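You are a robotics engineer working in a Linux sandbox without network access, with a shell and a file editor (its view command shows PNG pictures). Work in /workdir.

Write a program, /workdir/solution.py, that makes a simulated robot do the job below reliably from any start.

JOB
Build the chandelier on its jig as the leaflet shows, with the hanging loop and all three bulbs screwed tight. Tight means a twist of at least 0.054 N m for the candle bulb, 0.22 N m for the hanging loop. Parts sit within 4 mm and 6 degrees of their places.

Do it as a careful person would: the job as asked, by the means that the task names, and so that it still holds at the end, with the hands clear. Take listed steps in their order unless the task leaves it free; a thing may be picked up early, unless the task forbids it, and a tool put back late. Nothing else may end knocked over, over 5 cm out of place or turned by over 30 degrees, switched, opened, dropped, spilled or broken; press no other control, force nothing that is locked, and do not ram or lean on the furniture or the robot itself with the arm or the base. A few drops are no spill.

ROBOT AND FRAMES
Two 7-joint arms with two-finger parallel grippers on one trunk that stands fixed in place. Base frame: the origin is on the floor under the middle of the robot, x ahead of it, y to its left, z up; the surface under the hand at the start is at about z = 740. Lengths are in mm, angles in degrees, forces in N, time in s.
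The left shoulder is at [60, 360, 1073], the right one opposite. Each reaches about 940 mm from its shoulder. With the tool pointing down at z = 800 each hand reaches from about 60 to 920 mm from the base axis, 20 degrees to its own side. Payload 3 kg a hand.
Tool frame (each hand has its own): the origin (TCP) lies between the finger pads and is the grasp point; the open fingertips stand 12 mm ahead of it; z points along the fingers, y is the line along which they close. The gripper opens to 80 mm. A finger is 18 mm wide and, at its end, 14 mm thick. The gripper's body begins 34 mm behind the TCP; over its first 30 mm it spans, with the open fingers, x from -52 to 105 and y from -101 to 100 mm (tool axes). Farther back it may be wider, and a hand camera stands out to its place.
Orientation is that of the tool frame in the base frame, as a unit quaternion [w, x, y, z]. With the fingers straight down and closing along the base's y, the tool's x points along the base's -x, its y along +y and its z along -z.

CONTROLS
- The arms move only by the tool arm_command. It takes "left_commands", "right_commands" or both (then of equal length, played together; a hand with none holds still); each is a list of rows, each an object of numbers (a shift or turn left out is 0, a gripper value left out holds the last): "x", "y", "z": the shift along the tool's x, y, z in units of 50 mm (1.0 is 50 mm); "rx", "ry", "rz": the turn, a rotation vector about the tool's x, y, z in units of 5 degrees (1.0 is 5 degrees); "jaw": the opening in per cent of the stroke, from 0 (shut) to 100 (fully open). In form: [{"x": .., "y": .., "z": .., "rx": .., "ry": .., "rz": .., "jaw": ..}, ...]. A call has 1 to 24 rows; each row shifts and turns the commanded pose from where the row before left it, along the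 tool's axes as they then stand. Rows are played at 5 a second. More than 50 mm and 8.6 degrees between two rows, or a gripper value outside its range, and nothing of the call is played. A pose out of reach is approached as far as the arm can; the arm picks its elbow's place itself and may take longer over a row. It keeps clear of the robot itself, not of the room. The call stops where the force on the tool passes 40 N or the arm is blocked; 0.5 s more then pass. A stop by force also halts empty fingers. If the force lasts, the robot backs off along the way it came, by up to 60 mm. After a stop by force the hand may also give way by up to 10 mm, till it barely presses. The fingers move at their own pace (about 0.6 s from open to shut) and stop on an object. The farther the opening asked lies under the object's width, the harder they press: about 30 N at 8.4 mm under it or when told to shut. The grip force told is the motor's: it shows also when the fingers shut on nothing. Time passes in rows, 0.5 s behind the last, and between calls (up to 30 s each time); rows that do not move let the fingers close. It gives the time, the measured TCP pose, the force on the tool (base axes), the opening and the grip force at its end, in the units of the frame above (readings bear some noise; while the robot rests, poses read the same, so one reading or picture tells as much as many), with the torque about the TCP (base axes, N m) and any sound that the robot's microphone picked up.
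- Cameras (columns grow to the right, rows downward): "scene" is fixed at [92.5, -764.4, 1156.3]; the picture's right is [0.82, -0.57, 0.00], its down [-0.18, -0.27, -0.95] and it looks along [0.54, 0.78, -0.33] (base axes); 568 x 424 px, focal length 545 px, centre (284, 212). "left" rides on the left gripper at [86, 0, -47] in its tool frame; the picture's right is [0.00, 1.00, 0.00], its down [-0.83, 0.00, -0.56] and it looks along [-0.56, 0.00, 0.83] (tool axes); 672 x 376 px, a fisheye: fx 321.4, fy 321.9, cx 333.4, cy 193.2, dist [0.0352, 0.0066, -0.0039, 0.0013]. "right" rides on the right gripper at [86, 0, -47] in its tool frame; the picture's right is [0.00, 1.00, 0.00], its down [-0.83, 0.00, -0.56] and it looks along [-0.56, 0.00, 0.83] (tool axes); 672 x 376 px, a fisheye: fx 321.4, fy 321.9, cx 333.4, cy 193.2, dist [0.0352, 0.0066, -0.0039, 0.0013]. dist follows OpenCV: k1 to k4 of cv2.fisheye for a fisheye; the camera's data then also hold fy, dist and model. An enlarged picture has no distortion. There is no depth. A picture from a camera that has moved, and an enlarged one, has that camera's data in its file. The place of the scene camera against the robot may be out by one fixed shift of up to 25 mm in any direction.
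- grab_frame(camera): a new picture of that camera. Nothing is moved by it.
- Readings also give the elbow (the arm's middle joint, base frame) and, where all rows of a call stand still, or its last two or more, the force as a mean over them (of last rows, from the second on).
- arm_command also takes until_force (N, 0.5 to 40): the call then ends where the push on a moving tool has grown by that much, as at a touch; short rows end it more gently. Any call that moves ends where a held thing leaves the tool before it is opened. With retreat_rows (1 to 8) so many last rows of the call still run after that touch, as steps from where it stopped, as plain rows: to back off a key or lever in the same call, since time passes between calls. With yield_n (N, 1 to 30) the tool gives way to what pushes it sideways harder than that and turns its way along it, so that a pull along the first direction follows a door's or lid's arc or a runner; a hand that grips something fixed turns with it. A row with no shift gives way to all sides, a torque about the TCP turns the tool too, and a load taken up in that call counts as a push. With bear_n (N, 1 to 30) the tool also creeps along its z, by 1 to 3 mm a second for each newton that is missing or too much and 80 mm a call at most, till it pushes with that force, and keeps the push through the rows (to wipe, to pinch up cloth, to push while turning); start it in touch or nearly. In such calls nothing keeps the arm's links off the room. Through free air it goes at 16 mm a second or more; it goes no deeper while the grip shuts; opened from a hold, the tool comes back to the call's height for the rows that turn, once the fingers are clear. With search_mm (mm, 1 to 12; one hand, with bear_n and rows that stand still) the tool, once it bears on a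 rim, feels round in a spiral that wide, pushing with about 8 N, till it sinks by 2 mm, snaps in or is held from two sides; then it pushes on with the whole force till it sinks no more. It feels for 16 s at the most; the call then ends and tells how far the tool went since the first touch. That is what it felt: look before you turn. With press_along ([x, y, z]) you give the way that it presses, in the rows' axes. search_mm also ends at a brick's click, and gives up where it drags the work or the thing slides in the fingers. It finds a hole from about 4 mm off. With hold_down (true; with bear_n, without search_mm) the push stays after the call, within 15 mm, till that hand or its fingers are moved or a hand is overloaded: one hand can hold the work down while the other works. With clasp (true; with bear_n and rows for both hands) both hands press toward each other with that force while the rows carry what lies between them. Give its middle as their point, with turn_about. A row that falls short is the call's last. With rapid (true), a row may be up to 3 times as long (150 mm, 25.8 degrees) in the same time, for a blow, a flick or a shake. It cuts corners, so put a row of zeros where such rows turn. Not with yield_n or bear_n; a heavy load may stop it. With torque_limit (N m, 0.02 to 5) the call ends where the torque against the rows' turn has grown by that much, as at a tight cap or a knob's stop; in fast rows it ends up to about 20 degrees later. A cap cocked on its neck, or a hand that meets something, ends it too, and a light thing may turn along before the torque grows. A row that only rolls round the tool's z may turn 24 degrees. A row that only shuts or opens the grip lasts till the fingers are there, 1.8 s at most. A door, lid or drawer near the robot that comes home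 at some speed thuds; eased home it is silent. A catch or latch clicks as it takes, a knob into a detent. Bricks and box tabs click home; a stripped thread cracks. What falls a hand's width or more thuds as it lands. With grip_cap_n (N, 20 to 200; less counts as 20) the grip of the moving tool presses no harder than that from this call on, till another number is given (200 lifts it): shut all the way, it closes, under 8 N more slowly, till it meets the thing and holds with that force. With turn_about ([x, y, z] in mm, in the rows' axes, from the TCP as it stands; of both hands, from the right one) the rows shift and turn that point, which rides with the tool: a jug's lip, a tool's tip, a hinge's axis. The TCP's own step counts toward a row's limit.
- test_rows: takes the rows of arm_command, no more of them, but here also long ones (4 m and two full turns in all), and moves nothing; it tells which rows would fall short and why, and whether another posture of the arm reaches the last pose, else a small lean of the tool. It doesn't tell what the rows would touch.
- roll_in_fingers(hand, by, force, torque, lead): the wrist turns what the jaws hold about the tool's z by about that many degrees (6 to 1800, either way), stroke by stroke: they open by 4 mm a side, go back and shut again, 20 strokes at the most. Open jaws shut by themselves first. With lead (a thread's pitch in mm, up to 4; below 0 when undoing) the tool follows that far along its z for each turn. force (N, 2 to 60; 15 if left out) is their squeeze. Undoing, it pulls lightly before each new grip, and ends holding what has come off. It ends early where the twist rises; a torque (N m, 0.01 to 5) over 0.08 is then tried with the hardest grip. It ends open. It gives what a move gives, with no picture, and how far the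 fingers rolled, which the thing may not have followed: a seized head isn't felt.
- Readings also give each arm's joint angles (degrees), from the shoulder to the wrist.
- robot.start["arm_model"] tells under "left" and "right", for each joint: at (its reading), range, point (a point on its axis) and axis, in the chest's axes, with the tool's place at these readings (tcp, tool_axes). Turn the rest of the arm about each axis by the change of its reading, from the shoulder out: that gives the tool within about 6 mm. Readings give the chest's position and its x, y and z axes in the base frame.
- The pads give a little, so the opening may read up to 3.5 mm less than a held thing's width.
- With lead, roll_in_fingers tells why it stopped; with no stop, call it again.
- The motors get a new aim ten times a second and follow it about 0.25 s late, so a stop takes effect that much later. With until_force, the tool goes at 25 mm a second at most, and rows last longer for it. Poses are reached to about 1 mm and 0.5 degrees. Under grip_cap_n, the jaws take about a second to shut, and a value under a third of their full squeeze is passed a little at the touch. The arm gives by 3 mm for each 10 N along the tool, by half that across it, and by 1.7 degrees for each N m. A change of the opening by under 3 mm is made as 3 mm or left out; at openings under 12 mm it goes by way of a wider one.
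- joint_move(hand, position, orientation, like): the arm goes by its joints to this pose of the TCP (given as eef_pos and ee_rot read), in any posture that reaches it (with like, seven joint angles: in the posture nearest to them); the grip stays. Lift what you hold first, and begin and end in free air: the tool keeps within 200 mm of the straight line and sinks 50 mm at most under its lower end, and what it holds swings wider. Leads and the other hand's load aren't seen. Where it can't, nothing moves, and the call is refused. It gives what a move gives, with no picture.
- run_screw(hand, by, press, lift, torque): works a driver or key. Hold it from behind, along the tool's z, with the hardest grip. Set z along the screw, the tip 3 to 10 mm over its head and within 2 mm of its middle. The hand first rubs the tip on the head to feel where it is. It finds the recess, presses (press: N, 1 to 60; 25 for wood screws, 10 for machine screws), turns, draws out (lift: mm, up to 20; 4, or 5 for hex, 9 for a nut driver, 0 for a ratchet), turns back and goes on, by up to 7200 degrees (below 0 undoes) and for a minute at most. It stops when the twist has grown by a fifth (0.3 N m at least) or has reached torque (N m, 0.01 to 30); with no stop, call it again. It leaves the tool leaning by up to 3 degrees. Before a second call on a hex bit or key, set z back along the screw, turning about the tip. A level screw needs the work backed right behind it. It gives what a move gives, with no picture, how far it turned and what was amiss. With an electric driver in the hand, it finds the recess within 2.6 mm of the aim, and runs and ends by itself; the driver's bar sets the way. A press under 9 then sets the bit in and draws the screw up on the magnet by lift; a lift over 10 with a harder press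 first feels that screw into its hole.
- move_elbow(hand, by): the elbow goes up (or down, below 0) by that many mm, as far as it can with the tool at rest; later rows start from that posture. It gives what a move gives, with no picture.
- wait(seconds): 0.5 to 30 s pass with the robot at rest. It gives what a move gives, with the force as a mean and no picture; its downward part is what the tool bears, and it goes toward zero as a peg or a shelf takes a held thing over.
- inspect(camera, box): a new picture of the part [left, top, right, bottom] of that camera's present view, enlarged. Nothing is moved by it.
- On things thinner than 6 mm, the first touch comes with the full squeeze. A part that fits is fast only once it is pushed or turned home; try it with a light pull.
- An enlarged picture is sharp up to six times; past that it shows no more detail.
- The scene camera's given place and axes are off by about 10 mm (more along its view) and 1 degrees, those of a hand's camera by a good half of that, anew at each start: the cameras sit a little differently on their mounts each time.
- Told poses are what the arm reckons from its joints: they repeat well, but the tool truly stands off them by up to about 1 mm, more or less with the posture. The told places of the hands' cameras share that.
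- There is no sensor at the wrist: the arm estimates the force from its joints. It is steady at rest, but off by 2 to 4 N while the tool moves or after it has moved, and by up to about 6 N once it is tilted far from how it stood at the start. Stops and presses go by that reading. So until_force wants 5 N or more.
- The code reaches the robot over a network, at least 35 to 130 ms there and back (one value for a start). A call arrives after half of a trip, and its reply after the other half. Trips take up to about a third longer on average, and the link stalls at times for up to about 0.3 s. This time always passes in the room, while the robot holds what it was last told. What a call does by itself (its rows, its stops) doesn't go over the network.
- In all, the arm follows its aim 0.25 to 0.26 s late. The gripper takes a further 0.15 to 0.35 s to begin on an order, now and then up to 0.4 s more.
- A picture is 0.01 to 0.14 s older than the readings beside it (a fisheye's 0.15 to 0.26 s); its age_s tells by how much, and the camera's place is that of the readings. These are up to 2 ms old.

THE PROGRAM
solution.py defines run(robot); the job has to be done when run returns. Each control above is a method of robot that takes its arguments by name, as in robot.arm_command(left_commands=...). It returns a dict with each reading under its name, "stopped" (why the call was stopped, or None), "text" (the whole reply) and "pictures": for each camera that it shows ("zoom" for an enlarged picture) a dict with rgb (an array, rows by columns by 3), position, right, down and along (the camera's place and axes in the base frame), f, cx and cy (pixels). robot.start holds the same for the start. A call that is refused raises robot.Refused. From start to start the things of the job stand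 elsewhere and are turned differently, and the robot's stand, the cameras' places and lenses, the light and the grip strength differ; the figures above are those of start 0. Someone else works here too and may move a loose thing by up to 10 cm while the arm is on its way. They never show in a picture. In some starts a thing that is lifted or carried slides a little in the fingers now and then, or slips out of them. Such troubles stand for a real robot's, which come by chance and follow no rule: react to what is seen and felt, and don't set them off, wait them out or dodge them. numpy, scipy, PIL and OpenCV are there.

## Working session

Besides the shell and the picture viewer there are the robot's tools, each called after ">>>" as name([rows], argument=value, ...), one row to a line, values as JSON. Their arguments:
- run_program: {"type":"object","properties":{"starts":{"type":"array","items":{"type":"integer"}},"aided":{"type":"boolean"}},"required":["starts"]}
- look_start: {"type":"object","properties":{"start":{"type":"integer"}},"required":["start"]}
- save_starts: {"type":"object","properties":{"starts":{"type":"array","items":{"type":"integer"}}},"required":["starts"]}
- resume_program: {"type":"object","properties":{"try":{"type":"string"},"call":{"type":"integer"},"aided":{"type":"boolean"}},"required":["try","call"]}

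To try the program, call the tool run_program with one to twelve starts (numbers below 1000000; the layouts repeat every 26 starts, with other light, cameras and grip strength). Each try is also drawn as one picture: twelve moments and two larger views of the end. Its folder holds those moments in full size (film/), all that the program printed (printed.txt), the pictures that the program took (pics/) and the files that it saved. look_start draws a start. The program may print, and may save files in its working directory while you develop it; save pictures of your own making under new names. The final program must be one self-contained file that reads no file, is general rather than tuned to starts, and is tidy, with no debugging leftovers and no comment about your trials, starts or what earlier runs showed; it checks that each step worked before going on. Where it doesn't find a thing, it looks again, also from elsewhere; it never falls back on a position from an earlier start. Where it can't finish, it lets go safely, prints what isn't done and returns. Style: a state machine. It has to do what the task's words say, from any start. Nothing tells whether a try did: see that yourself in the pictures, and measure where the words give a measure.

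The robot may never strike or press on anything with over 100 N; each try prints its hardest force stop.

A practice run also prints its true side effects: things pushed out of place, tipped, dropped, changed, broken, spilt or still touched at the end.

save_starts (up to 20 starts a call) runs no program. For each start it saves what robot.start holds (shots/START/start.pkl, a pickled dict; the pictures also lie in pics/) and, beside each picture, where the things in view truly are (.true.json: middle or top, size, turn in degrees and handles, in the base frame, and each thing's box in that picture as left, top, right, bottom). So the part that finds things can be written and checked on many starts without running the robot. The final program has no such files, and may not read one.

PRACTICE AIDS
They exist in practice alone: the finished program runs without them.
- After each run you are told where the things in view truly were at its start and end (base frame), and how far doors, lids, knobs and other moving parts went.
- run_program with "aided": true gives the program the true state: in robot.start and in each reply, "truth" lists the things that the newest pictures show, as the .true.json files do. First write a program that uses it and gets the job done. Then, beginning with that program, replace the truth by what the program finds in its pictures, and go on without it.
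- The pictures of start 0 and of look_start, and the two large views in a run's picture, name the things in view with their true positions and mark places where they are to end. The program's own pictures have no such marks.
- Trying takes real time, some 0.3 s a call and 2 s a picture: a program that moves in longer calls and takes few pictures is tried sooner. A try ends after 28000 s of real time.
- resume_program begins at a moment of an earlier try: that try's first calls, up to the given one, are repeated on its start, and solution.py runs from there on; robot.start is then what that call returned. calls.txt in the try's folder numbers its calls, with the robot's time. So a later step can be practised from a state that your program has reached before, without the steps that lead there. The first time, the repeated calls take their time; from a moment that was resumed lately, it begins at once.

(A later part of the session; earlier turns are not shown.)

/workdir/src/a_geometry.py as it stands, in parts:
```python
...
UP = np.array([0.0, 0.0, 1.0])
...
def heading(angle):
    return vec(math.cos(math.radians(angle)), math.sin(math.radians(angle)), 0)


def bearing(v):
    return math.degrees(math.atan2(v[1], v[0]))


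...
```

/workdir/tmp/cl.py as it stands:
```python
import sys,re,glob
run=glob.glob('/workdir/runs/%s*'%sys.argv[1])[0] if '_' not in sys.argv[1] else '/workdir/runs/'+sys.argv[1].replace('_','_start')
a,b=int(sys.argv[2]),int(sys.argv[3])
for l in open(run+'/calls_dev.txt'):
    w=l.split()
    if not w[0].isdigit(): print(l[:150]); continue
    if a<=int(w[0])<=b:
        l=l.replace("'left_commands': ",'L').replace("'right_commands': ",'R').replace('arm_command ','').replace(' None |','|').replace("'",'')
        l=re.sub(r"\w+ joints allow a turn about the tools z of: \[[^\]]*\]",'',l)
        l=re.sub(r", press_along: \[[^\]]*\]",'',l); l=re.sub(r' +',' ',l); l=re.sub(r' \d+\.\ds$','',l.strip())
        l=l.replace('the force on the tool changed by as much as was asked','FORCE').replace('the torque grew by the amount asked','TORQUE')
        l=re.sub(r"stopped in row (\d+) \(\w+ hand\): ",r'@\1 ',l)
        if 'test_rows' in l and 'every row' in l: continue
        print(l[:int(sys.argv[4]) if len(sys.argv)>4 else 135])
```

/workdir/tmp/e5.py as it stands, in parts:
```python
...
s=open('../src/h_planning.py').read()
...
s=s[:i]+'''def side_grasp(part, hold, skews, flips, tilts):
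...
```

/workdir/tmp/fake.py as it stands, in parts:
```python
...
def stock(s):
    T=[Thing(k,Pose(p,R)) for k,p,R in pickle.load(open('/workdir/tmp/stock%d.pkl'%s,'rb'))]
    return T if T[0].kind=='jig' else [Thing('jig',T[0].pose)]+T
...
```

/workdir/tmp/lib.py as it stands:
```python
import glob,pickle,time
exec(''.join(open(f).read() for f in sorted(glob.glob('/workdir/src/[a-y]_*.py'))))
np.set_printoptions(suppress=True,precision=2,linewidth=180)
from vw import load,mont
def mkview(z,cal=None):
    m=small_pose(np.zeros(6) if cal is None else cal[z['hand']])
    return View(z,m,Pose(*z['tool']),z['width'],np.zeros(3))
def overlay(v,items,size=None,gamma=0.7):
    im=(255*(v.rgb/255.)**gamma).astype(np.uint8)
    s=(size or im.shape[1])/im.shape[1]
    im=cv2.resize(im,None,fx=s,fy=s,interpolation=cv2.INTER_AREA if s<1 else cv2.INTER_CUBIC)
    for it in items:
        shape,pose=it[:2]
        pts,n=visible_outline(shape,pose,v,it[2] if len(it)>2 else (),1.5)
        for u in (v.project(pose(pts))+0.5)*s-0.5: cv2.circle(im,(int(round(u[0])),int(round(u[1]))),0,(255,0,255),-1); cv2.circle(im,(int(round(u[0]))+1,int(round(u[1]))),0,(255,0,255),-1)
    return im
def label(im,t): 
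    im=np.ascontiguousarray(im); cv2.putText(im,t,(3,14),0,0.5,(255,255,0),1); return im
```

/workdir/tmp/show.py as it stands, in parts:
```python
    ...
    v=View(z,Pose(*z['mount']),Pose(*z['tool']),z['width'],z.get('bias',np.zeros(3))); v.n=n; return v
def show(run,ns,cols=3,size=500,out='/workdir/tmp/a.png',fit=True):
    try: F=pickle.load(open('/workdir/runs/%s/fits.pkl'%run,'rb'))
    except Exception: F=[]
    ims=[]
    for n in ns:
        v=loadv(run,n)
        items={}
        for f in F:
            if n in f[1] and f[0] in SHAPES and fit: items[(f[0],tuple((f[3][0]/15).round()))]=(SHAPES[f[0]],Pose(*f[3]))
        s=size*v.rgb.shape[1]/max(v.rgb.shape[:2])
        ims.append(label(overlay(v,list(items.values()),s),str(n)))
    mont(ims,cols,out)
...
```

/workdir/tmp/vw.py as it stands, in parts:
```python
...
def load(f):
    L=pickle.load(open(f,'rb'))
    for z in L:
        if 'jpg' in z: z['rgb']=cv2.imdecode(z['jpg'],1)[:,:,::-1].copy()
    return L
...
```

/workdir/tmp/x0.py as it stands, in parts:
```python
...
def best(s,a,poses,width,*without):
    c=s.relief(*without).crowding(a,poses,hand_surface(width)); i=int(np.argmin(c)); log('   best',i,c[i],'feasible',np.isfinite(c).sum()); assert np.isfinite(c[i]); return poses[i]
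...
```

```bash
cd /workdir/tmp; cat > t40.py <<'EOF'
from show import *
import glob,sys
np.set_printoptions(suppress=True,precision=1,linewidth=200)
for d in sorted(glob.glob('/workdir/runs/%s*'%sys.argv[1])):
    run=d.split('/')[-1]
    st=[(l.split()[1],int(l.split()[3])) for l in open(d+'/dev.txt') if l.startswith('## ') and 'END' not in l]
    i=[k for k,(s,c) in enumerate(st) if s=='true_up'][0]; a=st[i][1]
    jig=pickle.load(open(d+'/stock.pkl','rb'))[0][1]
    J=np.r_[np.round(jig[:2]/10)*10,740]
    print('==',run,'jig',jig,J)
    F=pickle.load(open(d+'/fits.pkl','rb')); best={}
    for name,ns,g,(p,R),score in F:
        if ns and ns[0]>a and (ns[0] not in best or score>best[ns[0]][-1]): best[ns[0]]=(name,p,R,score)
    for n,(name,p,R,score) in sorted(best.items()):
        if np.hypot(*(p-J)[:2])>135: continue
        z=pickle.load(open(d+'/v%04d.pkl'%n,'rb')); t=z['truth']; t=t['things'] if isinstance(t,dict) else t
        state=[s for s,c in st if c<n][-1]
        if name=='cover':
            print(n,state,z['hand'][0],'cover fit',(p-J)[:2],'%.2f'%score,'true',[(np.array(x['centre'])-J)[:2] for x in t if x['name'] in('hub cover','stem column')]); continue
        ang=round(bearing(p-J)/120)*120; u=heading(ang); tt=np.cross(UP,u); H=J+124*u
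        rt=lambda q:'r%+.1f t%+.1f'%((q-H)@u,(q-H)@tt)
        c=p+R[:,2]*(55 if name=='shade' else 0)
        print(n,state,z['hand'][0],'%4d'%ang,name,rt(c),'z%.1f'%p[2],'tilt r%+.1f t%+.1f'%(57.3*R[:,2]@u,57.3*R[:,2]@tt),'%.2f'%score,'|',' '.join('%s(%s z%d)'%(x['name'].split()[-1],rt(np.array(x['centre'])),x['centre'][2]) for x in t if np.hypot(*(np.array(x['centre'])-H)[:2])<15))
EOF
python3 t40.py 048
```

```text
== 048_start214 jig [610.9   0.2 740. ] [610.   0. 740.]
1290 true_up r cover fit [0.8 1. ] 0.52 true [array([0., 1.]), array([0., 1.])]
1291 true_up r    0 cup r+1.0 t-3.7 z818.4 tilt r+0.2 t+0.1 0.78 | cup(r+0.0 t-4.0 z824) sleeve(r+0.0 t-4.0 z847)
1298 true_up r    0 cup r+1.3 t+2.5 z818.3 tilt r+0.2 t+0.1 0.72 | cup(r+0.0 t+2.0 z824) sleeve(r+0.0 t+2.0 z847)
1305 true_up r    0 cup r+0.9 t+0.1 z818.5 tilt r+0.2 t+0.1 0.72 | cup(r+0.0 t+0.0 z824) sleeve(r+0.0 t+0.0 z847)
1312 true_up r    0 cup r+1.1 t+2.8 z818.0 tilt r+0.2 t+0.1 0.72 | cup(r+0.0 t+2.0 z824) sleeve(r+0.0 t+2.0 z847)
1323 true_up r cover fit [1.4 1.6] 0.71 true [array([0., 1.]), array([0., 0.])]
1324 true_up r -120 cup r-2.0 t-0.8 z818.7 tilt r-0.2 t+0.2 0.83 | sleeve(r-0.7 t-1.6 z848) cup(r-0.7 t-1.6 z825)
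1331 true_up r -120 cup r-0.8 t+3.4 z818.8 tilt r-0.2 t+0.2 0.76 | sleeve(r-0.1 t+3.4 z848) cup(r+0.4 t+2.5 z825)
1338 true_up r -120 cup r-0.9 t+0.2 z818.8 tilt r-0.2 t+0.2 0.82 | sleeve(r-0.3 t-0.2 z848) cup(r-0.3 t-0.2 z825)
1351 true_up l cover fit [0.5 0.4] 0.57 true [array([0., 1.]), array([0., 0.])]
1352 true_up l  120 cup r-0.2 t-4.8 z817.1 tilt r+0.2 t+0.0 0.81 | cup(r-0.1 t-3.4 z824) sleeve(r-0.1 t-3.4 z847) bulb(r+0.8 t-3.9 z892)
1359 true_up l  120 cup r+0.2 t-0.2 z817.0 tilt r+0.2 t+0.1 0.79 | cup(r+0.2 t+1.1 z824) sleeve(r+0.7 t+1.9 z847) bulb(r+0.2 t+1.1 z892)
1386 insert r    0 shade r-12.9 t-6.3 z948.8 tilt r+0.2 t-0.4 0.75 | cup(r-1.0 t+2.0 z824) sleeve(r+0.0 t+2.0 z847)
1387 insert r    0 cup r-0.4 t+1.3 z817.3 tilt r+0.1 t-0.4 0.51 | cup(r-1.0 t+2.0 z824) sleeve(r+0.0 t+2.0 z847)
1396 insert r    0 shade r+1.7 t+2.4 z821.3 tilt r+0.4 t+0.2 0.71 | cup(r+0.0 t+2.0 z824) sleeve(r+0.0 t+2.0 z847) shade(r+0.0 t+2.0 z876)
1415 insert r -120 shade r-8.3 t+8.3 z950.4 tilt r-0.3 t+0.8 0.64 | sleeve(r-0.1 t+3.4 z848) shade(r-8.4 t+7.8 z1004) cup(r-0.5 t+2.0 z825)
1416 insert r -120 cup r+0.6 t+1.1 z818.0 tilt r+0.0 t+0.5 0.30 | sleeve(r-0.1 t+3.4 z848) shade(r-8.4 t+7.8 z1004) cup(r-0.5 t+2.0 z825)
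1431 insert r -120 shade r+0.2 t+1.3 z822.1 tilt r-0.3 t+0.5 0.58 | sleeve(r+0.0 t+1.2 z848) shade(r+0.0 t+1.2 z877) cup(r+0.0 t+1.2 z825)
1452 insert l  120 shade r-10.4 t-14.3 z949.0 tilt r+0.9 t-0.9 0.60 | cup(r+0.2 t+1.1 z824) sleeve(r+0.7 t+1.9 z847) bulb(r+1.0 t+0.6 z892)
1453 insert l  120 cup r-0.8 t-1.6 z817.1 tilt r+0.8 t-0.6 0.57 | cup(r+0.2 t+1.1 z824) sleeve(r+0.7 t+1.9 z847) bulb(r+1.0 t+0.6 z892)
1462 insert l  120 shade r+0.5 t-1.0 z819.8 tilt r+0.6 t-0.2 0.71 | cup(r+0.2 t+1.1 z824) shade(r-0.3 t+0.2 z876) sleeve(r+0.2 t+1.1 z846) bulb(r+1.0 t+0.6 z892)
== 048_start216 jig [610.7  99.3 740. ] [610. 100. 740.]
1497 true_up l cover fit [ 0.9 -0.8] 0.62 true [array([0., 1.]), array([1., 0.])]
1498 true_up l    0 cup r+0.8 t-4.5 z817.2 tilt r-0.1 t+0.2 0.85 | cup(r+0.0 t-3.0 z824) sleeve(r+0.0 t-3.0 z847)
1505 true_up l    0 cup r+0.5 t-1.4 z817.5 tilt r-0.2 t+0.1 0.79 | cup(r-1.0 t+0.0 z825) sleeve(r+0.0 t+0.0 z847)
1511 true_up l cover fit [0.4 0.1] 0.48 true [array([0., 1.]), array([1., 0.])]
1512 true_up l  120 cup r-0.4 t-4.3 z816.7 tilt r-0.0 t+0.1 0.87 | cup(r+0.8 t-3.9 z824) sleeve(r+0.8 t-3.9 z847)
1519 true_up l  120 cup r+0.2 t+1.1 z816.7 tilt r-0.0 t+0.2 0.77 | cup(r+0.2 t+1.1 z824) sleeve(r+1.5 t+1.4 z847)
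1526 true_up l  120 cup r+0.0 t-1.0 z816.3 tilt r+0.0 t+0.1 0.80 | cup(r+0.5 t-0.3 z824) sleeve(r+1.4 t-0.8 z846)
1531 true_up l cover fit [1.  0.4] 0.45 true [array([0., 1.]), array([0., 1.])]
1532 true_up l -120 cup r-0.6 t-1.0 z818.1 tilt r-0.1 t-0.1 0.85 | cup(r-1.1 t-2.9 z825) sleeve(r-1.1 t-2.9 z847) bulb(r-0.2 t-2.4 z893)
1539 true_up l -120 cup r-0.2 t+0.3 z818.2 tilt r-0.1 t-0.1 0.84 | cup(r-0.7 t-1.6 z825) sleeve(r-0.7 t-1.6 z847) bulb(r+0.2 t-1.1 z893)
1556 insert l    0 shade r-13.4 t-3.3 z949.5 tilt r-0.1 t-0.1 0.61 | shade(r-14.0 t-3.0 z1005) cup(r-1.0 t+3.0 z824) sleeve(r-1.0 t+3.0 z847)
1557 insert l    0 cup r-1.1 t+1.5 z817.1 tilt r+0.7 t-0.2 0.80 | shade(r-14.0 t-3.0 z1005) cup(r-1.0 t+3.0 z824) sleeve(r-1.0 t+3.0 z847)
1566 insert l    0 shade r+2.6 t+0.5 z820.6 tilt r+0.8 t+0.2 0.72 | shade(r+2.0 t+1.0 z876) cup(r+0.0 t+2.0 z824) sleeve(r+1.0 t+2.0 z846)
1592 insert r  120 shade r+7.0 t+8.3 z949.3 tilt r+0.7 t+0.5 0.79 | cup(r+0.5 t-0.3 z824) sleeve(r+1.0 t+0.6 z847) shade(r+8.3 t+9.1 z1002)
1593 insert r  120 cup r-1.4 t-0.2 z817.2 tilt r+0.2 t+0.0 0.85 | cup(r+0.5 t-0.3 z824) sleeve(r+1.0 t+0.6 z847) shade(r+8.3 t+9.1 z1002)
1602 insert r  120 shade r+0.4 t-1.2 z820.9 tilt r+0.6 t-0.2 0.65 | cup(r+1.0 t+0.6 z824) sleeve(r+1.0 t+0.6 z846) shade(r+1.9 t+0.1 z876)
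1626 insert r -120 shade r-11.5 t+2.3 z950.1 tilt r+1.0 t-0.4 0.65 | cup(r-0.7 t-1.6 z825) sleeve(r-0.7 t-1.6 z848) shade(r-13.5 t+2.6 z1002) bulb(r+0.2 t-1.1 z893)
1627 insert r -120 cup r+0.2 t-0.8 z818.4 tilt r+0.9 t-0.4 0.90 | cup(r-0.7 t-1.6 z825) sleeve(r-0.7 t-1.6 z848) shade(r-13.5 t+2.6 z1002) bulb(r+0.2 t-1.1 z893)
1642 insert r -120 shade r+0.4 t-2.7 z822.6 tilt r+0.5 t-0.4 0.64 | cup(r-0.7 t-1.6 z825) sleeve(r-0.7 t-1.6 z847) shade(r-1.1 t-2.9 z877) bulb(r+0.2 t-1.1 z893)
== 048_start220 jig [508.5 -51.3 740. ] [510. -50. 740.]
1277 true_up r cover fit [-2.9 -0.6] 0.59 true [array([0., 0.]), array([0., 1.])]
1278 true_up r    0 cup r-2.1 t-5.6 z818.7 tilt r+0.0 t-0.1 0.83 | sleeve(r-1.0 t-5.0 z847) cup(r-1.0 t-5.0 z825)
1285 true_up r    0 cup r-2.0 t-1.1 z818.7 tilt r+0.0 t-0.2 0.88 | sleeve(r-1.0 t+0.0 z848) cup(r-1.0 t+0.0 z825)
1299 true_up l cover fit [-1.1 -1.6] 0.52 true [array([0., 0.]), array([0., 1.])]
1300 true_up l  120 cup r-0.2 t+1.2 z816.9 tilt r+0.2 t+0.1 0.82 | cup(r+0.5 t-0.3 z824) sleeve(r+0.0 t-1.2 z847) bulb(r+0.9 t-1.7 z892)
1313 true_up r cover fit [-1.2 -0.2] 0.53 true [array([0., 0.]), array([0., 1.])]
1314 true_up r -120 cup r+1.0 t-5.5 z817.5 tilt r-0.0 t+0.0 0.38 | cup(r-0.7 t-1.6 z824) sleeve(r-0.2 t-2.4 z847)
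1321 true_up r -120 cup r+0.8 t+1.7 z817.5 tilt r+0.1 t-0.1 0.86 | cup(r-1.0 t+2.9 z824) sleeve(r+0.4 t+2.5 z847)
1328 true_up r -120 cup r+1.0 t-1.7 z817.7 tilt r+0.1 t-0.2 0.84 | cup(r-0.3 t-0.2 z824) sleeve(r+0.2 t-1.1 z846)
1346 insert r    0 shade r+8.9 t+6.6 z950.2 tilt r+1.0 t+0.0 0.77 | sleeve(r-1.0 t+0.0 z847) cup(r-1.0 t+0.0 z825) shade(r+11.0 t+8.0 z1003)
1347 insert r    0 cup r-2.6 t-0.6 z818.1 tilt r+0.5 t-0.3 0.90 | sleeve(r-1.0 t+0.0 z847) cup(r-1.0 t+0.0 z825) shade(r+11.0 t+8.0 z1003)
1362 insert r    0 shade r-3.1 t+0.5 z821.7 tilt r-0.0 t-0.1 0.57 | sleeve(r-1.0 t+0.0 z847) cup(r+0.0 t+1.0 z825) shade(r-1.0 t+1.0 z877)
1381 insert r  120 shade r+9.8 t-10.0 z949.6 tilt r+1.2 t+0.3 0.73 | cup(r+0.2 t+1.1 z824) sleeve(r+0.2 t+1.1 z847) bulb(r+1.0 t+0.6 z892)
1382 insert r  120 cup r-0.4 t+2.7 z817.2 tilt r+0.7 t+0.5 0.88 | cup(r+0.2 t+1.1 z824) sleeve(r+0.2 t+1.1 z847) bulb(r+1.0 t+0.6 z892)
1391 insert r  120 shade r-0.2 t+3.4 z820.3 tilt r+0.9 t-0.2 0.61 | shade(r+0.2 t+1.1 z876) cup(r+0.2 t+1.1 z824) sleeve(r+1.0 t+0.6 z846) bulb(r+1.0 t+0.6 z891)
1406 insert r -120 shade r-5.0 t-13.7 z947.8 tilt r+1.1 t-0.2 0.68 | cup(r-0.3 t-0.2 z824) sleeve(r-0.3 t-0.2 z847)
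1407 insert r -120 cup r+1.3 t-0.9 z817.5 tilt r+0.9 t-0.4 0.90 | cup(r-0.3 t-0.2 z824) sleeve(r-0.3 t-0.2 z847)
1416 insert r -120 shade r+2.9 t-1.3 z820.7 tilt r+0.6 t+0.1 0.76 | cup(r-0.3 t-0.2 z824) sleeve(r+1.0 t-0.6 z846) shade(r+1.5 t-1.4 z876)
```

```bash
cd /workdir/tmp; python3 cl.py 048_216 1556 1567 190; python3 cl.py 048_216 1593 1603 190;  python3 cl.py 048_216 1627 1643 190; python3 cl.py 048_220 1347 1362 190; python3 cl.py 048_220 1407 1416 190
```

```text
1556 inspect {camera: left, box: [224, 108, 463, 376]}
1557 inspect {camera: left, box: [287, 47, 381, 141]}
1558 2287.0 {L1} p [ 732.5 101.4 1045.4] F [ 0.7 -0.1 2.2] M [-0.16, 0.14, -0.11] w 53.5 43.4 None q [22, 32, -1, 76, 0, 71, -159] e [282, 272, 1295] |
1559 2288.0 {L1, until_force: 12} p [ 734.3 102.5 1035.8] F [-1. 0.6 1.8] M [-0.1, 0.07, -0.19] w 53.5 42.9 None q [22, 34, -1, 76, 0, 71, -159] e [286, 271, 1291] |
1560 2288.8 {L1, until_force: 12} p [ 734.3 102.3 1029.6] F [ 0.7 -0.1 0.1] M [0.04, 0.22, -0.2] w 53.5 43.0 None q [22, 34, -1, 76, 0, 71, -159] e [289, 270, 1288] |
1561 2289.6 {L1, until_force: 12} p [ 734.5 101.3 1025.6] F [-0.1 -0.8 2.5] M [0.04, 0.15, -0.16] w 53.5 42.5 None q [22, 34, -1, 76, 0, 70, -159] e [289, 270, 1288] |
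1562 2294.9 {L24, until_force: 5} p [734.5 101.8 965.9] F [ 1.6 -0.4 1.8] M [0.03, 0.27, -0.33] w 53.5 42.9 None q [21, 37, 0, 81, 0, 62, -159] e [298, 268, 1277] |
1563 2300.0 {L21, until_force: 5} p [734.8 101.9 916.7] F [ 0.8 -1.4 4.3] M [0.09, 0.23, -0.18] w 53.5 42.7 @21 FORCE; the commanded pose now lies on the rows line, as far along as the tool 
1564 2301.0 {L1} p [734.7 101.9 916.6] F [ 0.8 -1.2 4.3] M [0.11, 0.21, -0.18] w 71.5 0.0 None q [21, 40, 0, 83, 0, 57, -159] e [309, 265, 1262] |
1565 2302.6 {L5} p [734.7 101.8 963. ] F [-0.1 -0.3 1.7] M [0.02, 0.13, -0.33] w 71.5 0.1 None q [20, 37, 1, 81, -1, 62, -159] e [299, 270, 1276] |
1566 inspect {camera: left, box: [248, 88, 431, 339]}
1593 inspect {camera: right, box: [285, 39, 383, 136]}
1594 2344.0 {R1} p [ 546.1 207.5 1041.8] F [-2.5 -0.5 -2.5] M [-0.31, -0.1, 0.1] w 53.5 43.1 None q [48, 40, 2, 64, -2, 76, -120] e [235, -159, 1262] |
1595 2344.9 {R1, until_force: 12} p [ 546.2 207.7 1034.7] F [-2.4 -0.3 -1.6] M [-0.14, -0.42, 0.17] w 53.5 43.3 None q [48, 40, 2, 65, -2, 75, -121] e [236, -160, 1262] |
1596 2345.7 {R1, until_force: 12} p [ 546.1 207.5 1027.9] F [-1.8 -1.6 -1.4] M [-0.1, -0.05, 0.16] w 53.5 43.6 None q [48, 41, 2, 65, -2, 75, -121] e [238, -158, 1259] |
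1597 2346.5 {R1, until_force: 12} p [ 546.4 207.8 1023.3] F [-2. -2.2 0.3] M [-0.04, -0.35, 0.33] w 53.5 43.1 None q [48, 40, 3, 66, -2, 73, -120] e [237, -160, 1261] |
1598 2351.9 {R24, until_force: 5} p [546.9 207.5 963.2] F [-2.3 -1.1 -0.6] M [0.09, -0.09, 0.13] w 53.5 43.2 None q [47, 43, 3, 71, -2, 66, -120] e [243, -155, 1250] |
1599 2356.8 {R21, until_force: 5} p [546.9 208. 916.1] F [-0.1 0.9 0.6] M [-0.16, -0.22, 0.04] w 53.5 43.5 @21 FORCE; the commanded pose now lies on the rows line, as far along as the tool g
1600 2358.0 {R1} p [546.8 207.9 916.1] F [-0.2 0.9 0.5] M [-0.15, -0.21, 0.04] w 71.5 0.0 None q [47, 46, 4, 73, -3, 61, -120] e [250, -149, 1235] |
1601 2359.6 {R5} p [546.8 207.2 961.7] F [-0.4 1.5 -0.2] M [-0.43, 0.11, -0.01] w 71.5 0.0 None q [47, 43, 4, 72, -3, 66, -120] e [244, -156, 1250] |
1602 inspect {camera: right, box: [240, 74, 439, 340]}
1603 2360.8 {R1} p [546.6 207.3 961.5] F [-0.3 1.6 -0.2] M [-0.43, 0.12, -0.01] w 71.5 0.1 None q [47, 43, 4, 72, -3, 66, -120] e [244, -156, 1250] |
1627 inspect {camera: right, box: [286, 36, 384, 134]}
1628 2393.9 {R1} p [ 546. -6.8 1041.4] F [ 0.4 -0.4 -2.9] M [0.1, -0.03, 0.02] w 53.2 43.1 None q [35, 10, 1, 110, 0, 59, -4] e [171, -280, 1370] |
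1629 2394.9 {R1, until_force: 12} p [ 545.2 -8.7 1033.5] F [ 0.5 -0.8 -1.4] M [0.17, 0.08, 0.19] w 53.2 43.0 None q [35, 10, 1, 111, 0, 58, -4] e [173, -279, 1369] |
1630 2395.7 {R1, until_force: 12} p [ 545.4 -8.8 1027.1] F [ 1. 0.2 -1.2] M [-0.23, 0.05, 0.13] w 53.2 43.0 None q [35, 11, 1, 111, 0, 58, -4] e [174, -278, 1368] |
1631 2396.5 {R1, until_force: 12} p [ 545.1 -7.8 1021.6] F [-0.3 0.7 -0.9] M [-0.29, -0.09, 0.23] w 53.2 43.0 None q [35, 11, 1, 112, 0, 56, -5] e [175, -278, 1367] |
1632 2401.9 {R24, until_force: 5} p [545.6 -7.6 961.4] F [-1.8 0. 1.5] M [-0.1, -0.32, 0.22] w 53.2 43.0 None q [35, 16, 1, 115, 0, 49, -5] e [194, -265, 1355] |
1633 2406.7 {R21, until_force: 5} p [545.5 -7.1 916.7] F [-1.6 -0.9 0.7] M [-0.13, -0.41, 0.05] w 53.2 42.7 @21 FORCE; the commanded pose now lies on the rows line, as far along as the tool 
1634 2407.9 {R3, until_force: 5} p [545.5 -7.1 916.7] F [-1.7 -0.5 1.3] M [-0.27, -0.38, 0.18] w 53.2 43.2 @3 FORCE; the commanded pose now lies on the rows line, as far along as the tool go
1635 2409.1 {R3, until_force: 5} p [545.4 -7.1 916.6] F [-1.7 -0.7 0.4] M [-0.18, -0.42, 0.13] w 53.1 43.1 @3 FORCE; the commanded pose now lies on the rows line, as far along as the tool go
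1636 2410.3 {R3, until_force: 5} p [545.4 -7. 916.6] F [-1.8 -0.6 0.1] M [-0.11, -0.44, 0.05] w 53.1 42.4 @3 FORCE; the commanded pose now lies on the rows line, as far along as the tool got
1637 2411.5 {R3, until_force: 5} p [545.4 -7. 916.6] F [-1.4 -0.2 0. ] M [-0.19, -0.25, 0.06] w 53.1 43.1 @3 FORCE; the commanded pose now lies on the rows line, as far along as the tool got
1638 2412.7 {R3, until_force: 5} p [545.3 -7. 916.6] F [-1.5 0.3 -0.3] M [-0.18, -0.16, 0.13] w 53.1 43.2 @3 FORCE; the commanded pose now lies on the rows line, as far along as the tool got
1639 2413.9 {R3, until_force: 5} p [545.3 -7. 916.6] F [-1.6 0.7 -0.6] M [-0.09, -0.31, 0.1] w 53.1 42.7 @3 FORCE; the commanded pose now lies on the rows line, as far along as the tool got 
1640 2414.9 {R1} p [545.3 -7. 916.5] F [-1.7 0.8 -1.4] M [-0.04, -0.31, 0.08] w 72.1 0.0 None q [34, 20, 2, 116, 0, 43, -4] e [211, -254, 1342] |
1641 2416.4 {R5} p [545. -7.2 962. ] F [-1.6 -1. -0.3] M [-0.06, -0.27, 0.18] w 72.1 0.0 None q [34, 16, 2, 115, 0, 49, -4] e [194, -265, 1355] |
1642 inspect {camera: right, box: [235, 77, 432, 341]}
1347 inspect {camera: right, box: [274, 35, 372, 133]}
1348 2109.9 {R1} p [ 631.4 -51.6 1041.9] F [-1.3 3. -1.3] M [-0.01, -0.02, 0.26] w 53.4 43.8 None q [28, 20, 0, 96, 1, 65, -22] e [222, -274, 1343] |
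1349 2110.9 {R1, until_force: 12} p [ 633. -51.1 1034.1] F [-1.7 1.8 -1.9] M [0.02, -0.06, 0.19] w 53.4 44.2 None q [28, 20, 0, 97, 0, 63, -22] e [223, -273, 1342] |
1350 2111.7 {R1, until_force: 12} p [ 633.5 -52.5 1027. ] F [-1.3 2.9 -0.9] M [-0.16, -0.06, 0.08] w 53.4 43.9 None q [27, 20, 1, 98, 1, 63, -23] e [226, -273, 1341] |
1351 2112.5 {R1, until_force: 12} p [ 632.8 -51. 1021.8] F [-1.8 2.7 -2.5] M [-0.16, -0.11, 0.18] w 53.4 44.2 None q [28, 20, 1, 98, 1, 62, -22] e [226, -273, 1341] |
1352 2117.9 {R24, until_force: 5} p [631.9 -51.2 962.6] F [-1.7 2.2 -1.1] M [-0.14, -0.21, 0.17] w 53.4 44.1 None q [27, 24, 1, 102, 1, 54, -22] e [240, -265, 1329] |
1353 2122.7 {R21, until_force: 5} p [631.7 -50.1 916.5] F [-2.1 2.1 -0.3] M [-0.03, -0.24, 0.06] w 53.4 44.1 @21 FORCE; the commanded pose now lies on the rows line, as far along as the tool
1354 2124.0 {R3, until_force: 5} p [631.7 -50. 916.4] F [-2.1 1.9 0.1] M [-0.04, -0.33, 0.03] w 53.4 43.4 @3 FORCE; the commanded pose now lies on the rows line, as far along as the tool got
1355 2125.3 {R3, until_force: 5} p [631.5 -50.1 916.4] F [-1.4 1.4 -0.4] M [0.03, -0.29, 0.12] w 53.4 43.6 @3 FORCE; the commanded pose now lies on the rows line, as far along as the tool go
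1356 2126.7 {R3, until_force: 5} p [631.3 -50.3 916.5] F [-1. 2.2 -0.1] M [0.02, -0.25, 0.19] w 53.4 43.6 @3 FORCE; the commanded pose now lies on the rows line, as far along as the tool got
1357 2128.0 {R3, until_force: 5} p [631.6 -50. 916.3] F [-0.8 1.8 1. ] M [-0.05, -0.03, 0.08] w 53.4 44.0 @3 FORCE; the commanded pose now lies on the rows line, as far along as the tool got
1358 2129.4 {R3, until_force: 5} p [632.2 -50. 916.3] F [-1.5 1.6 1. ] M [-0.01, -0.11, 0.01] w 53.4 43.6 @3 FORCE; the commanded pose now lies on the rows line, as far along as the tool got
1359 2130.9 {R3, until_force: 5} p [632. -50.1 916.3] F [-1.4 1.7 0.2] M [-0.05, 0.05, 0.05] w 53.4 44.1 @3 FORCE; the commanded pose now lies on the rows line, as far along as the tool got 
1360 2132.1 {R1} p [631.4 -50.3 915.3] F [-0.5 2.7 -1.6] M [-0.18, 0.14, 0.15] w 72.2 0.1 None q [27, 28, 1, 104, 0, 49, -22] e [255, -258, 1314] |
1361 2133.7 {R5} p [632.2 -50.6 961.8] F [-1.9 0.7 -1. ] M [0.0, -0.35, 0.13] w 72.2 0.0 None q [27, 24, 2, 102, 0, 54, -22] e [241, -266, 1328] |
1362 inspect {camera: right, box: [219, 67, 422, 334]}
1407 inspect {camera: right, box: [274, 0, 389, 46]}
1408 2197.2 {R1} p [ 445.7 -158. 1041.1] F [-1.3 2.7 -1. ] M [-0.24, -0.21, -0.04] w 53.9 43.9 None q [23, -16, -2, 141, 23, 59, -113] e [55, -365, 1400] |
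1409 2198.1 {R1, until_force: 12} p [ 443.8 -159. 1033. ] F [-0.4 1.4 -0.8] M [-0.07, -0.2, 0.14] w 53.9 44.6 None q [23, -16, -2, 142, 23, 58, -114] e [56, -365, 1400] |
1410 2198.9 {R1, until_force: 12} p [ 443.8 -159. 1027.1] F [-1.5 0.8 -0.8] M [-0.01, -0.27, 0.15] w 53.9 44.5 None q [23, -15, -2, 142, 24, 57, -114] e [59, -363, 1400] |
1411 2199.7 {R1, until_force: 12} p [ 443.7 -159. 1022.1] F [-2. 1.5 -1.6] M [-0.03, -0.33, 0.2] w 53.9 43.9 None q [23, -14, -2, 142, 23, 57, -114] e [62, -362, 1400] |
1412 2205.1 {R24, until_force: 5} p [ 444.3 -157.8 963.8] F [-0.7 3.1 -2.1] M [-0.1, -0.1, 0.05] w 53.9 43.7 None q [24, -8, -2, 146, 27, 48, -118] e [94, -348, 1398] |
1413 2210.2 {R21, until_force: 5} p [ 444.5 -157.3 915.1] F [-0.1 0.2 -1.5] M [0.13, 0.01, 0.12] w 53.9 44.0 @21 FORCE; the commanded pose now lies on the rows line, as far along as the tool
1414 2211.4 {R1} p [ 444.5 -157.3 915.1] F [-0.3 0.5 -1.9] M [0.14, 0.02, 0.12] w 71.9 0.0 None q [24, -2, -1, 147, 31, 42, -122] e [127, -332, 1391] |
1415 2212.9 {R5} p [ 444.2 -157.5 962.2] F [-0.9 2.5 -1.6] M [-0.09, -0.16, 0.1] w 71.9 0.0 None q [24, -8, -1, 146, 27, 48, -118] e [95, -347, 1397] |
1416 inspect {camera: right, box: [212, 0, 436, 305]}
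```

```bash
cd /workdir/tmp; python3 cl.py 048_216 1497 1540 170 | grep -v joint_move; grep -n "" ../runs/047_start214/calls.txt | tail -n 120 | cut -c1-200 | head -60
```

```text
1497 inspect {camera: left, box: [154, 0, 327, 65]}
1498 inspect {camera: left, box: [263, 80, 394, 208]}
1499 2211.6 {L13, until_force: 10} p [732.8 97.5 905.9] F [ 0.1 -0.9 4. ] M [0.02, 0.11, -0.23] w 48.4 0.0 None q [21, 41, 0, 82, 0, 57, -9] e [312, 263, 1257] |
1500 2213.4 {L1} p [732.7 97.1 905.9] F [1.9 0.8 4.7] M [0.05, 0.05, -0.33] w 30.8 43.4 None q [21, 41, 0, 82, 0, 57, -9] e [312, 263, 1257] |
1501 2214.2 {L1, until_force: 12} p [732.7 100.4 905.9] F [ 0.7 -0.2 3.6] M [-0.33, 0.13, -0.17] w 30.8 43.2 None q [21, 41, 0, 83, 1, 56, -8] e [311, 264, 1258] |
1502 2215.0 {L1, until_force: 12} p [732.9 101.4 905.8] F [ 1.7 -1.1 3.4] M [-0.38, 0.07, -0.07] w 30.8 42.4 None q [21, 41, 0, 83, 1, 57, -7] e [312, 264, 1258] |
1503 2216.2 {L1} p [732.7 102.4 905.5] F [1.5 0.1 3.6] M [-0.04, 0.14, -0.25] w 47.7 0.0 None q [21, 41, 0, 83, 1, 57, -7] e [312, 264, 1257] |
1504 2218.0 {L6} p [732.3 102.1 959.7] F [1.5 0.6 1.9] M [0.03, 0.25, -0.42] w 47.7 0.1 None q [21, 37, 0, 81, 0, 63, -7] e [300, 268, 1275] |
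1505 inspect {camera: left, box: [269, 85, 404, 216]}
1506 2219.1 {L1} p [732.2 102.1 959.4] F [1.5 0.6 1.9] M [0.04, 0.25, -0.43] w 47.7 0.1 None q [21, 37, 0, 81, 0, 63, -7] e [300, 268, 1275] |
1508 2223.1 {L16} p [548.3 211.3 966. ] F [1.3 0.3 2.4] M [0.01, 0.22, -0.22] w 47.7 0.0 None q [29, 2, -13, 133, 1, 45, 87] e [147, 331, 1386] |
1510 2226.0 {L6} p [549.4 212.1 966.3] F [ 1.9 -1.4 1.5] M [0.15, 0.3, -0.21] w 47.7 0.0 None q [29, 2, -13, 133, 1, 45, 87] e [148, 331, 1386] |
1511 inspect {camera: left, box: [114, 0, 273, 102]}
1512 inspect {camera: left, box: [268, 75, 400, 204]}
1513 2229.8 {L13, until_force: 10} p [549.5 210.6 904.1] F [ 0.9 -0.5 2.4] M [0.04, 0.24, -0.31] w 47.7 0.0 None q [29, 9, -12, 135, 4, 36, 85] e [182, 312, 1372] |
1514 2231.5 {L1} p [549.7 210.4 904.2] F [ 0.6 -1. 2.2] M [0.01, 0.15, -0.28] w 30.6 43.1 None q [29, 9, -12, 135, 4, 36, 85] e [182, 312, 1372] |
1515 2232.3 {L1, until_force: 12} p [545.7 208.4 904.3] F [2.3 1. 1.8] M [-0.18, 0.27, -0.32] w 30.6 43.0 None q [29, 9, -12, 136, 4, 36, 87] e [179, 313, 1373] |
1516 2233.1 {L1, until_force: 12} p [545.8 208.5 904.2] F [0.1 2.8 2.6] M [-0.08, 0.5, -0.39] w 30.6 42.6 None q [29, 9, -12, 136, 4, 36, 87] e [180, 313, 1373] |
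1517 2234.2 {L1} p [546.5 207.8 904.3] F [1.2 1. 2.6] M [-0.19, 0.2, -0.36] w 47.5 0.0 None q [29, 9, -12, 136, 4, 35, 87] e [179, 313, 1373] |
1518 2236.0 {L6} p [545.8 208.2 958.2] F [0.3 0. 0.7] M [-0.07, 0.07, -0.24] w 47.5 0.0 None q [29, 2, -12, 134, 2, 43, 89] e [149, 330, 1386] |
1519 inspect {camera: left, box: [269, 84, 405, 217]}
1520 2239.0 {L11, until_force: 10} p [543.4 207.8 904.5] F [ 1. -0.1 3. ] M [0.0, 0.08, -0.28] w 47.5 0.0 None q [29, 8, -11, 136, 4, 35, 88] e [178, 314, 1374] |
1521 2240.5 {L1} p [544.2 207.3 904.7] F [ 3.4 -1.6 2.8] M [-0.11, 0.19, -0.26] w 30.4 42.7 None q [29, 8, -11, 136, 4, 35, 88] e [178, 314, 1374] |
1522 2241.3 {L1, until_force: 12} p [545.9 208.5 904.3] F [-2.3 -2.4 0.5] M [-0.18, 0.12, -0.26] w 30.4 42.3 None q [28, 9, -11, 136, 5, 36, 86] e [179, 313, 1373] |
1523 2242.1 {L1, until_force: 12} p [546.6 208.9 904.3] F [-2.4 -2.4 1.3] M [-0.19, 0.11, -0.35] w 30.4 42.9 None q [28, 9, -11, 136, 4, 36, 86] e [180, 313, 1373] |
1524 2243.3 {L1} p [546.6 209.4 904.3] F [-1.6 -1.1 1.7] M [0.06, -0.1, -0.26] w 47.5 0.1 None q [29, 8, -11, 136, 4, 35, 86] e [179, 314, 1374] |
1525 2245.0 {L6} p [545.8 209.6 958.4] F [-0.3 1. -0.4] M [-0.09, 0.07, -0.28] w 47.5 0.1 None q [29, 2, -12, 134, 1, 43, 88] e [149, 330, 1386] |
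1526 inspect {camera: left, box: [270, 82, 406, 215]}
1527 2246.2 {L1} p [545.8 209.6 958.4] F [-0.3 1. -0.3] M [-0.09, 0.07, -0.28] w 47.5 0.1 None q [29, 2, -12, 134, 1, 43, 88] e [149, 330, 1386] |
1529 2251.1 {L21} p [544.4 -7.9 968.4] F [-0.8 -0.2 2.2] M [-0.1, -0.03, -0.39] w 47.5 0.0 None q [35, 21, 4, 104, -7, 64, -17] e [214, 245, 1337] |
1530 2252.9 {L6} p [544.5 -7.8 968.4] F [-0.7 -0.1 2.3] M [-0.1, -0.02, -0.4] w 47.5 0.1 None q [35, 21, 4, 104, -7, 64, -17] e [214, 245, 1337] |
1531 inspect {camera: left, box: [409, 19, 544, 164]}
1532 inspect {camera: left, box: [269, 105, 396, 231]}
1533 2256.7 {L13, until_force: 10} p [544.9 -6.8 906.4] F [0.9 1. 4.3] M [-0.18, 0.2, -0.28] w 47.5 0.1 None q [35, 26, 4, 106, -8, 57, -16] e [232, 234, 1320] |
1534 2258.3 {L1} p [545.2 -6.4 906.4] F [1.8 2.5 3.9] M [-0.17, 0.21, -0.22] w 30.8 43.0 None q [35, 26, 4, 106, -8, 57, -16] e [232, 234, 1320] |
1535 2259.1 {L1, until_force: 12} p [546.6 -7.2 906.7] F [-3. 3.9 4.8] M [-0.26, -0.02, -0.38] w 30.8 43.2 None q [35, 26, 4, 105, -8, 58, -16] e [233, 233, 1319] |
1536 2259.9 {L1, until_force: 12} p [547. -7.5 906.6] F [-2.7 3.7 5.3] M [-0.07, 0.13, -0.39] w 30.8 42.8 None q [35, 26, 4, 105, -8, 58, -16] e [233, 233, 1319] |
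1537 2261.5 {L1} p [547. -7.5 906.7] F [-1.3 0.8 2.5] M [-0.18, 0.0, -0.3] w 47.7 0.2 None q [35, 26, 4, 105, -7, 57, -16] e [233, 233, 1319] |
1538 2263.3 {L6} p [546.9 -7.4 960.7] F [1.3 0.2 2. ] M [-0.07, 0.21, -0.28] w 47.7 0.1 None q [34, 22, 4, 104, -7, 64, -16] e [217, 244, 1335] |
1539 inspect {camera: left, box: [269, 113, 398, 242]}
1540 2265.2 {L1} p [546.9 -7.4 960.5] F [1.4 0.1 2. ] M [-0.07, 0.21, -0.27] w 71.7 0.0 None q [34, 22, 4, 104, -7, 64, -16] e [218, 244, 1335] |
1333:1333 2058.2 s arm_command
1334:1334 2060.2 s arm_command
1335:1335 2062.0 s arm_command
1336:1336 2062.0 s inspect
1337:1337 2063.2 s arm_command
1338:1338 2063.3 s test_rows
1339:1339 2067.9 s arm_command
1340:1340 2068.9 s joint_move
1341:1341 2070.7 s arm_command
1342:1342 2070.8 s inspect
1343:1343 2071.7 s arm_command
1344:1344 2072.5 s arm_command
1345:1345 2074.7 s arm_command
1346:1346 2076.3 s arm_command
1347:1347 2077.5 s arm_command
1348:1348 2077.6 s inspect
1349:1349 2077.9 s test_rows
1350:1350 2079.4 s arm_command
1351:1351 2080.5 s wait
1352:1352 2080.6 s test_rows
1353:1353 2085.0 s arm_command
1354:1354 2086.2 s joint_move
1355:1355 2087.3 s joint_move
1356:1356 2088.4 s arm_command
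1357:1357 2090.2 s arm_command
1358:1358 2091.3 s wait
1359:1359 2091.3 s grab_frame
1360:1360 2091.4 s test_rows
1361:1361 2094.6 s arm_command
1362:1362 2095.6 s joint_move
1363:1363 2097.3 s arm_command
1364:1364 2098.4 s wait
1365:1365 2098.5 s grab_frame
1366:1366 2098.7 s test_rows
1367:1367 2103.6 s arm_command
1368:1368 2104.7 s joint_move
1369:1369 2106.6 s arm_command
1370:1370 2107.7 s wait
1371:1371 2107.7 s grab_frame
1372:1372 2107.9 s test_rows
1373:1373 2113.4 s arm_command
1374:1374 2118.7 s arm_command
1375:1375 2120.5 s arm_command
1376:1376 2121.6 s joint_move
1377:1377 2123.4 s arm_command
1378:1378 2124.5 s wait
1379:1379 2124.5 s grab_frame
1380:1380 2127.4 s wait
1381:1381 2129.2 s arm_command
1382:1382 2129.3 s test_rows
1383:1383 2134.7 s arm_command
1384:1384 2135.5 s arm_command
1385:1385 2136.8 s joint_move
1386:1386 2137.6 s joint_move
1387:1387 2140.8 s arm_command
1388:1388 2141.9 s joint_move
1389:1389 2143.7 s arm_command
1390:1390 2143.8 s inspect
1391:1391 2144.7 s arm_command
1392:1392 2145.5 s arm_command
```

```bash
cd /workdir; for d in runs/047_start*; do echo $d $(awk '$4=="grab_frame"{printf "%s ",$1}' $d/calls.txt | tr ' ' '\n' | awk '$1>260' | tr '\n' ' '); done; awk '$4=="inspect"||$4=="grab_frame"{n++; if($1>1230) printf "%s:%s:%d ",$1,substr($4,1,1),n}' runs/047_start214/calls.txt; ls runs/047_start214/pics | tail -n 50 | tr '\n' ' '
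```

```text
runs/047_start209 664 669 675 682
runs/047_start212 652 657 663 670 803 809 815 824 1043
runs/047_start214 664 670 676 683 1359 1365 1371 1379
runs/047_start216 413 419 425 431
runs/047_start217 689 694 699 706
runs/047_start218 272 534 540 546 552 880 886 892 899
runs/047_start219
runs/047_start220
runs/047_start221 372 378 384 390 760 765 771 779 1051
runs/047_start224 1200
1251:i:148 1257:i:149 1258:i:150 1265:i:151 1279:i:152 1280:i:153 1287:i:154 1302:i:155 1303:i:156 1312:i:157 1318:i:158 1325:i:159 1326:i:160 1336:i:161 1342:i:162 1348:i:163 1359:g:164 1365:g:165 1371:g:166 1379:g:167 1390:i:168 1396:i:169 1400:i:170 1401:i:171 1416:i:172 1422:i:173 1428:i:174 1436:i:175 1437:i:176 1446:i:177 788_zoom.json 788_zoom.png 796_zoom.json 796_zoom.png 797_zoom.json 797_zoom.png 806_zoom.json 806_zoom.png 819_zoom.json 819_zoom.png 825_zoom.json 825_zoom.png 831_zoom.json 831_zoom.png 832_zoom.json 832_zoom.png 840_zoom.json 840_zoom.png 846_zoom.json 846_zoom.png 852_zoom.json 852_zoom.png 857_zoom.json 857_zoom.png 858_zoom.json 858_zoom.png 867_zoom.json 867_zoom.png 878_zoom.json 878_zoom.png 884_zoom.json 884_zoom.png 895_zoom.json 895_zoom.png 900_zoom.json 900_zoom.png 906_zoom.json 906_zoom.png 912_zoom.json 912_zoom.png 922_zoom.json 922_zoom.png 930_zoom.json 930_zoom.png 937_zoom.json 937_zoom.png 948_zoom.json 948_zoom.png 949_zoom.json 949_zoom.png 
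```

```bash
cd /workdir; cat > tmp/mp.py <<'EOF'
import sys,glob,cv2,numpy as np
run=sys.argv[1]; S=int(sys.argv[3]); C=int(sys.argv[2]); ims=[]
for n in sys.argv[4:]:
    f=glob.glob('/workdir/runs/%s/pics/%03d_*.png'%(run,int(n)))[0]; im=cv2.imread(f); k=S/max(im.shape[:2]); im=cv2.resize(im,None,fx=k,fy=k,interpolation=cv2.INTER_AREA)
    o=np.zeros((S,S,3),np.uint8); o[:im.shape[0],:im.shape[1]]=im[:S,:S]; cv2.putText(o,n,(4,16),0,0.55,(0,255,255),2); ims.append(o)
while len(ims)%C: ims.append(0*ims[0])
cv2.imwrite('/workdir/tmp/a.png',np.vstack([np.hstack(ims[i:i+C]) for i in range(0,len(ims),C)]))
EOF
python3 tmp/mp.py 047_start214 5 300 1251 1257 1279 1302 1303 1312 1318 1325 1326 1336 1342 1348 1390 1396 1400 1401 1416 1436 1437 1446
```

```text
Traceback (most recent call last):
  File "/workdir/tmp/mp.py", line 4, in <module>
    f=glob.glob('/workdir/runs/%s/pics/%03d_*.png'%(run,int(n)))[0]; im=cv2.imread(f); k=S/max(im.shape[:2]); im=cv2.resize(im,None,fx=k,fy=k,interpolation=cv2.INTER_AREA)
      ~~~~~~~~~~~~~~~~~~~~~~~~~~~~~~~~~~~~~~~~~~~~~~~~~~~~~~~~~~^^^
IndexError: list index out of range
```

View /workdir/tmp/a.png

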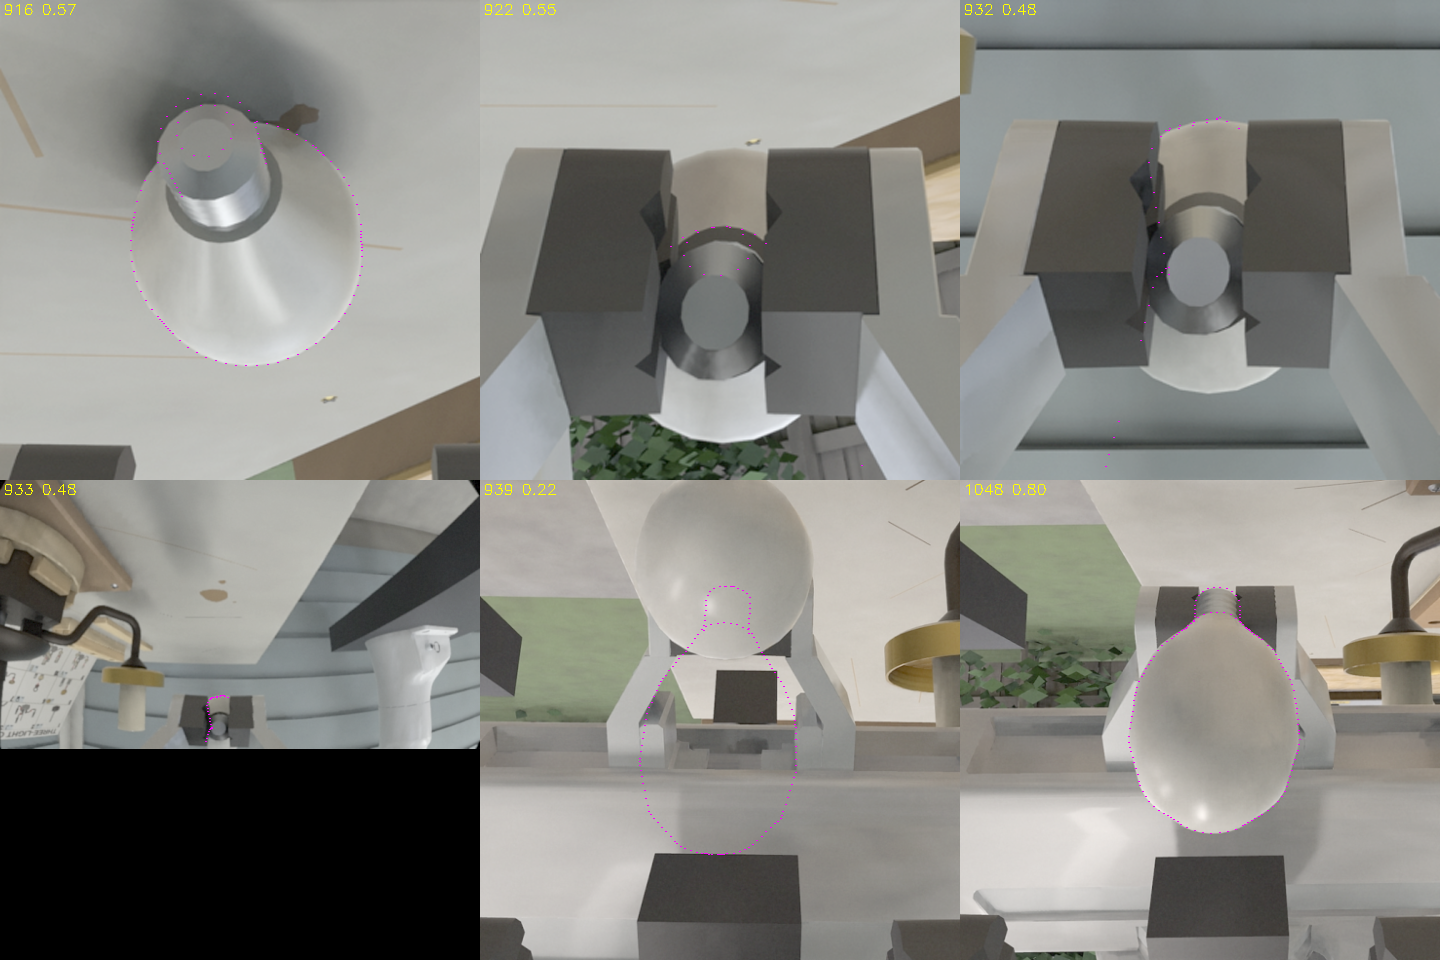

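```bash
cd /workdir; ls runs/047_start214/pics/*.png | xargs -n1 basename | sort -n | tail -n 36 | tr '\n' ' '
```

```text
1218_zoom.png 1225_zoom.png 1231_zoom.png 1238_zoom.png 1249_zoom.png 1250_zoom.png 1319_zoom.png 1325_zoom.png 1326_zoom.png 1333_zoom.png 1348_zoom.png 1349_zoom.png 1356_zoom.png 1371_zoom.png 1372_zoom.png 1381_zoom.png 1387_zoom.png 1394_zoom.png 1395_zoom.png 1405_zoom.png 1411_zoom.png 1418_zoom.png 1429_right.png 1435_right.png 1441_right.png 1449_right.png 1460_zoom.png 1466_zoom.png 1470_zoom.png 1471_zoom.png 1486_zoom.png 1493_zoom.png 1499_zoom.png 1507_zoom.png 1508_zoom.png 1517_zoom.png 
```

```bash
cd /workdir; python3 tmp/mp.py 047_start214 5 280 1325 1326 1333 1371 1372 1381 1387 1394 1395 1405 1411 1418 1460 1466 1470 1471 1486 1507 1508 1517
```

```text
(no output)
```

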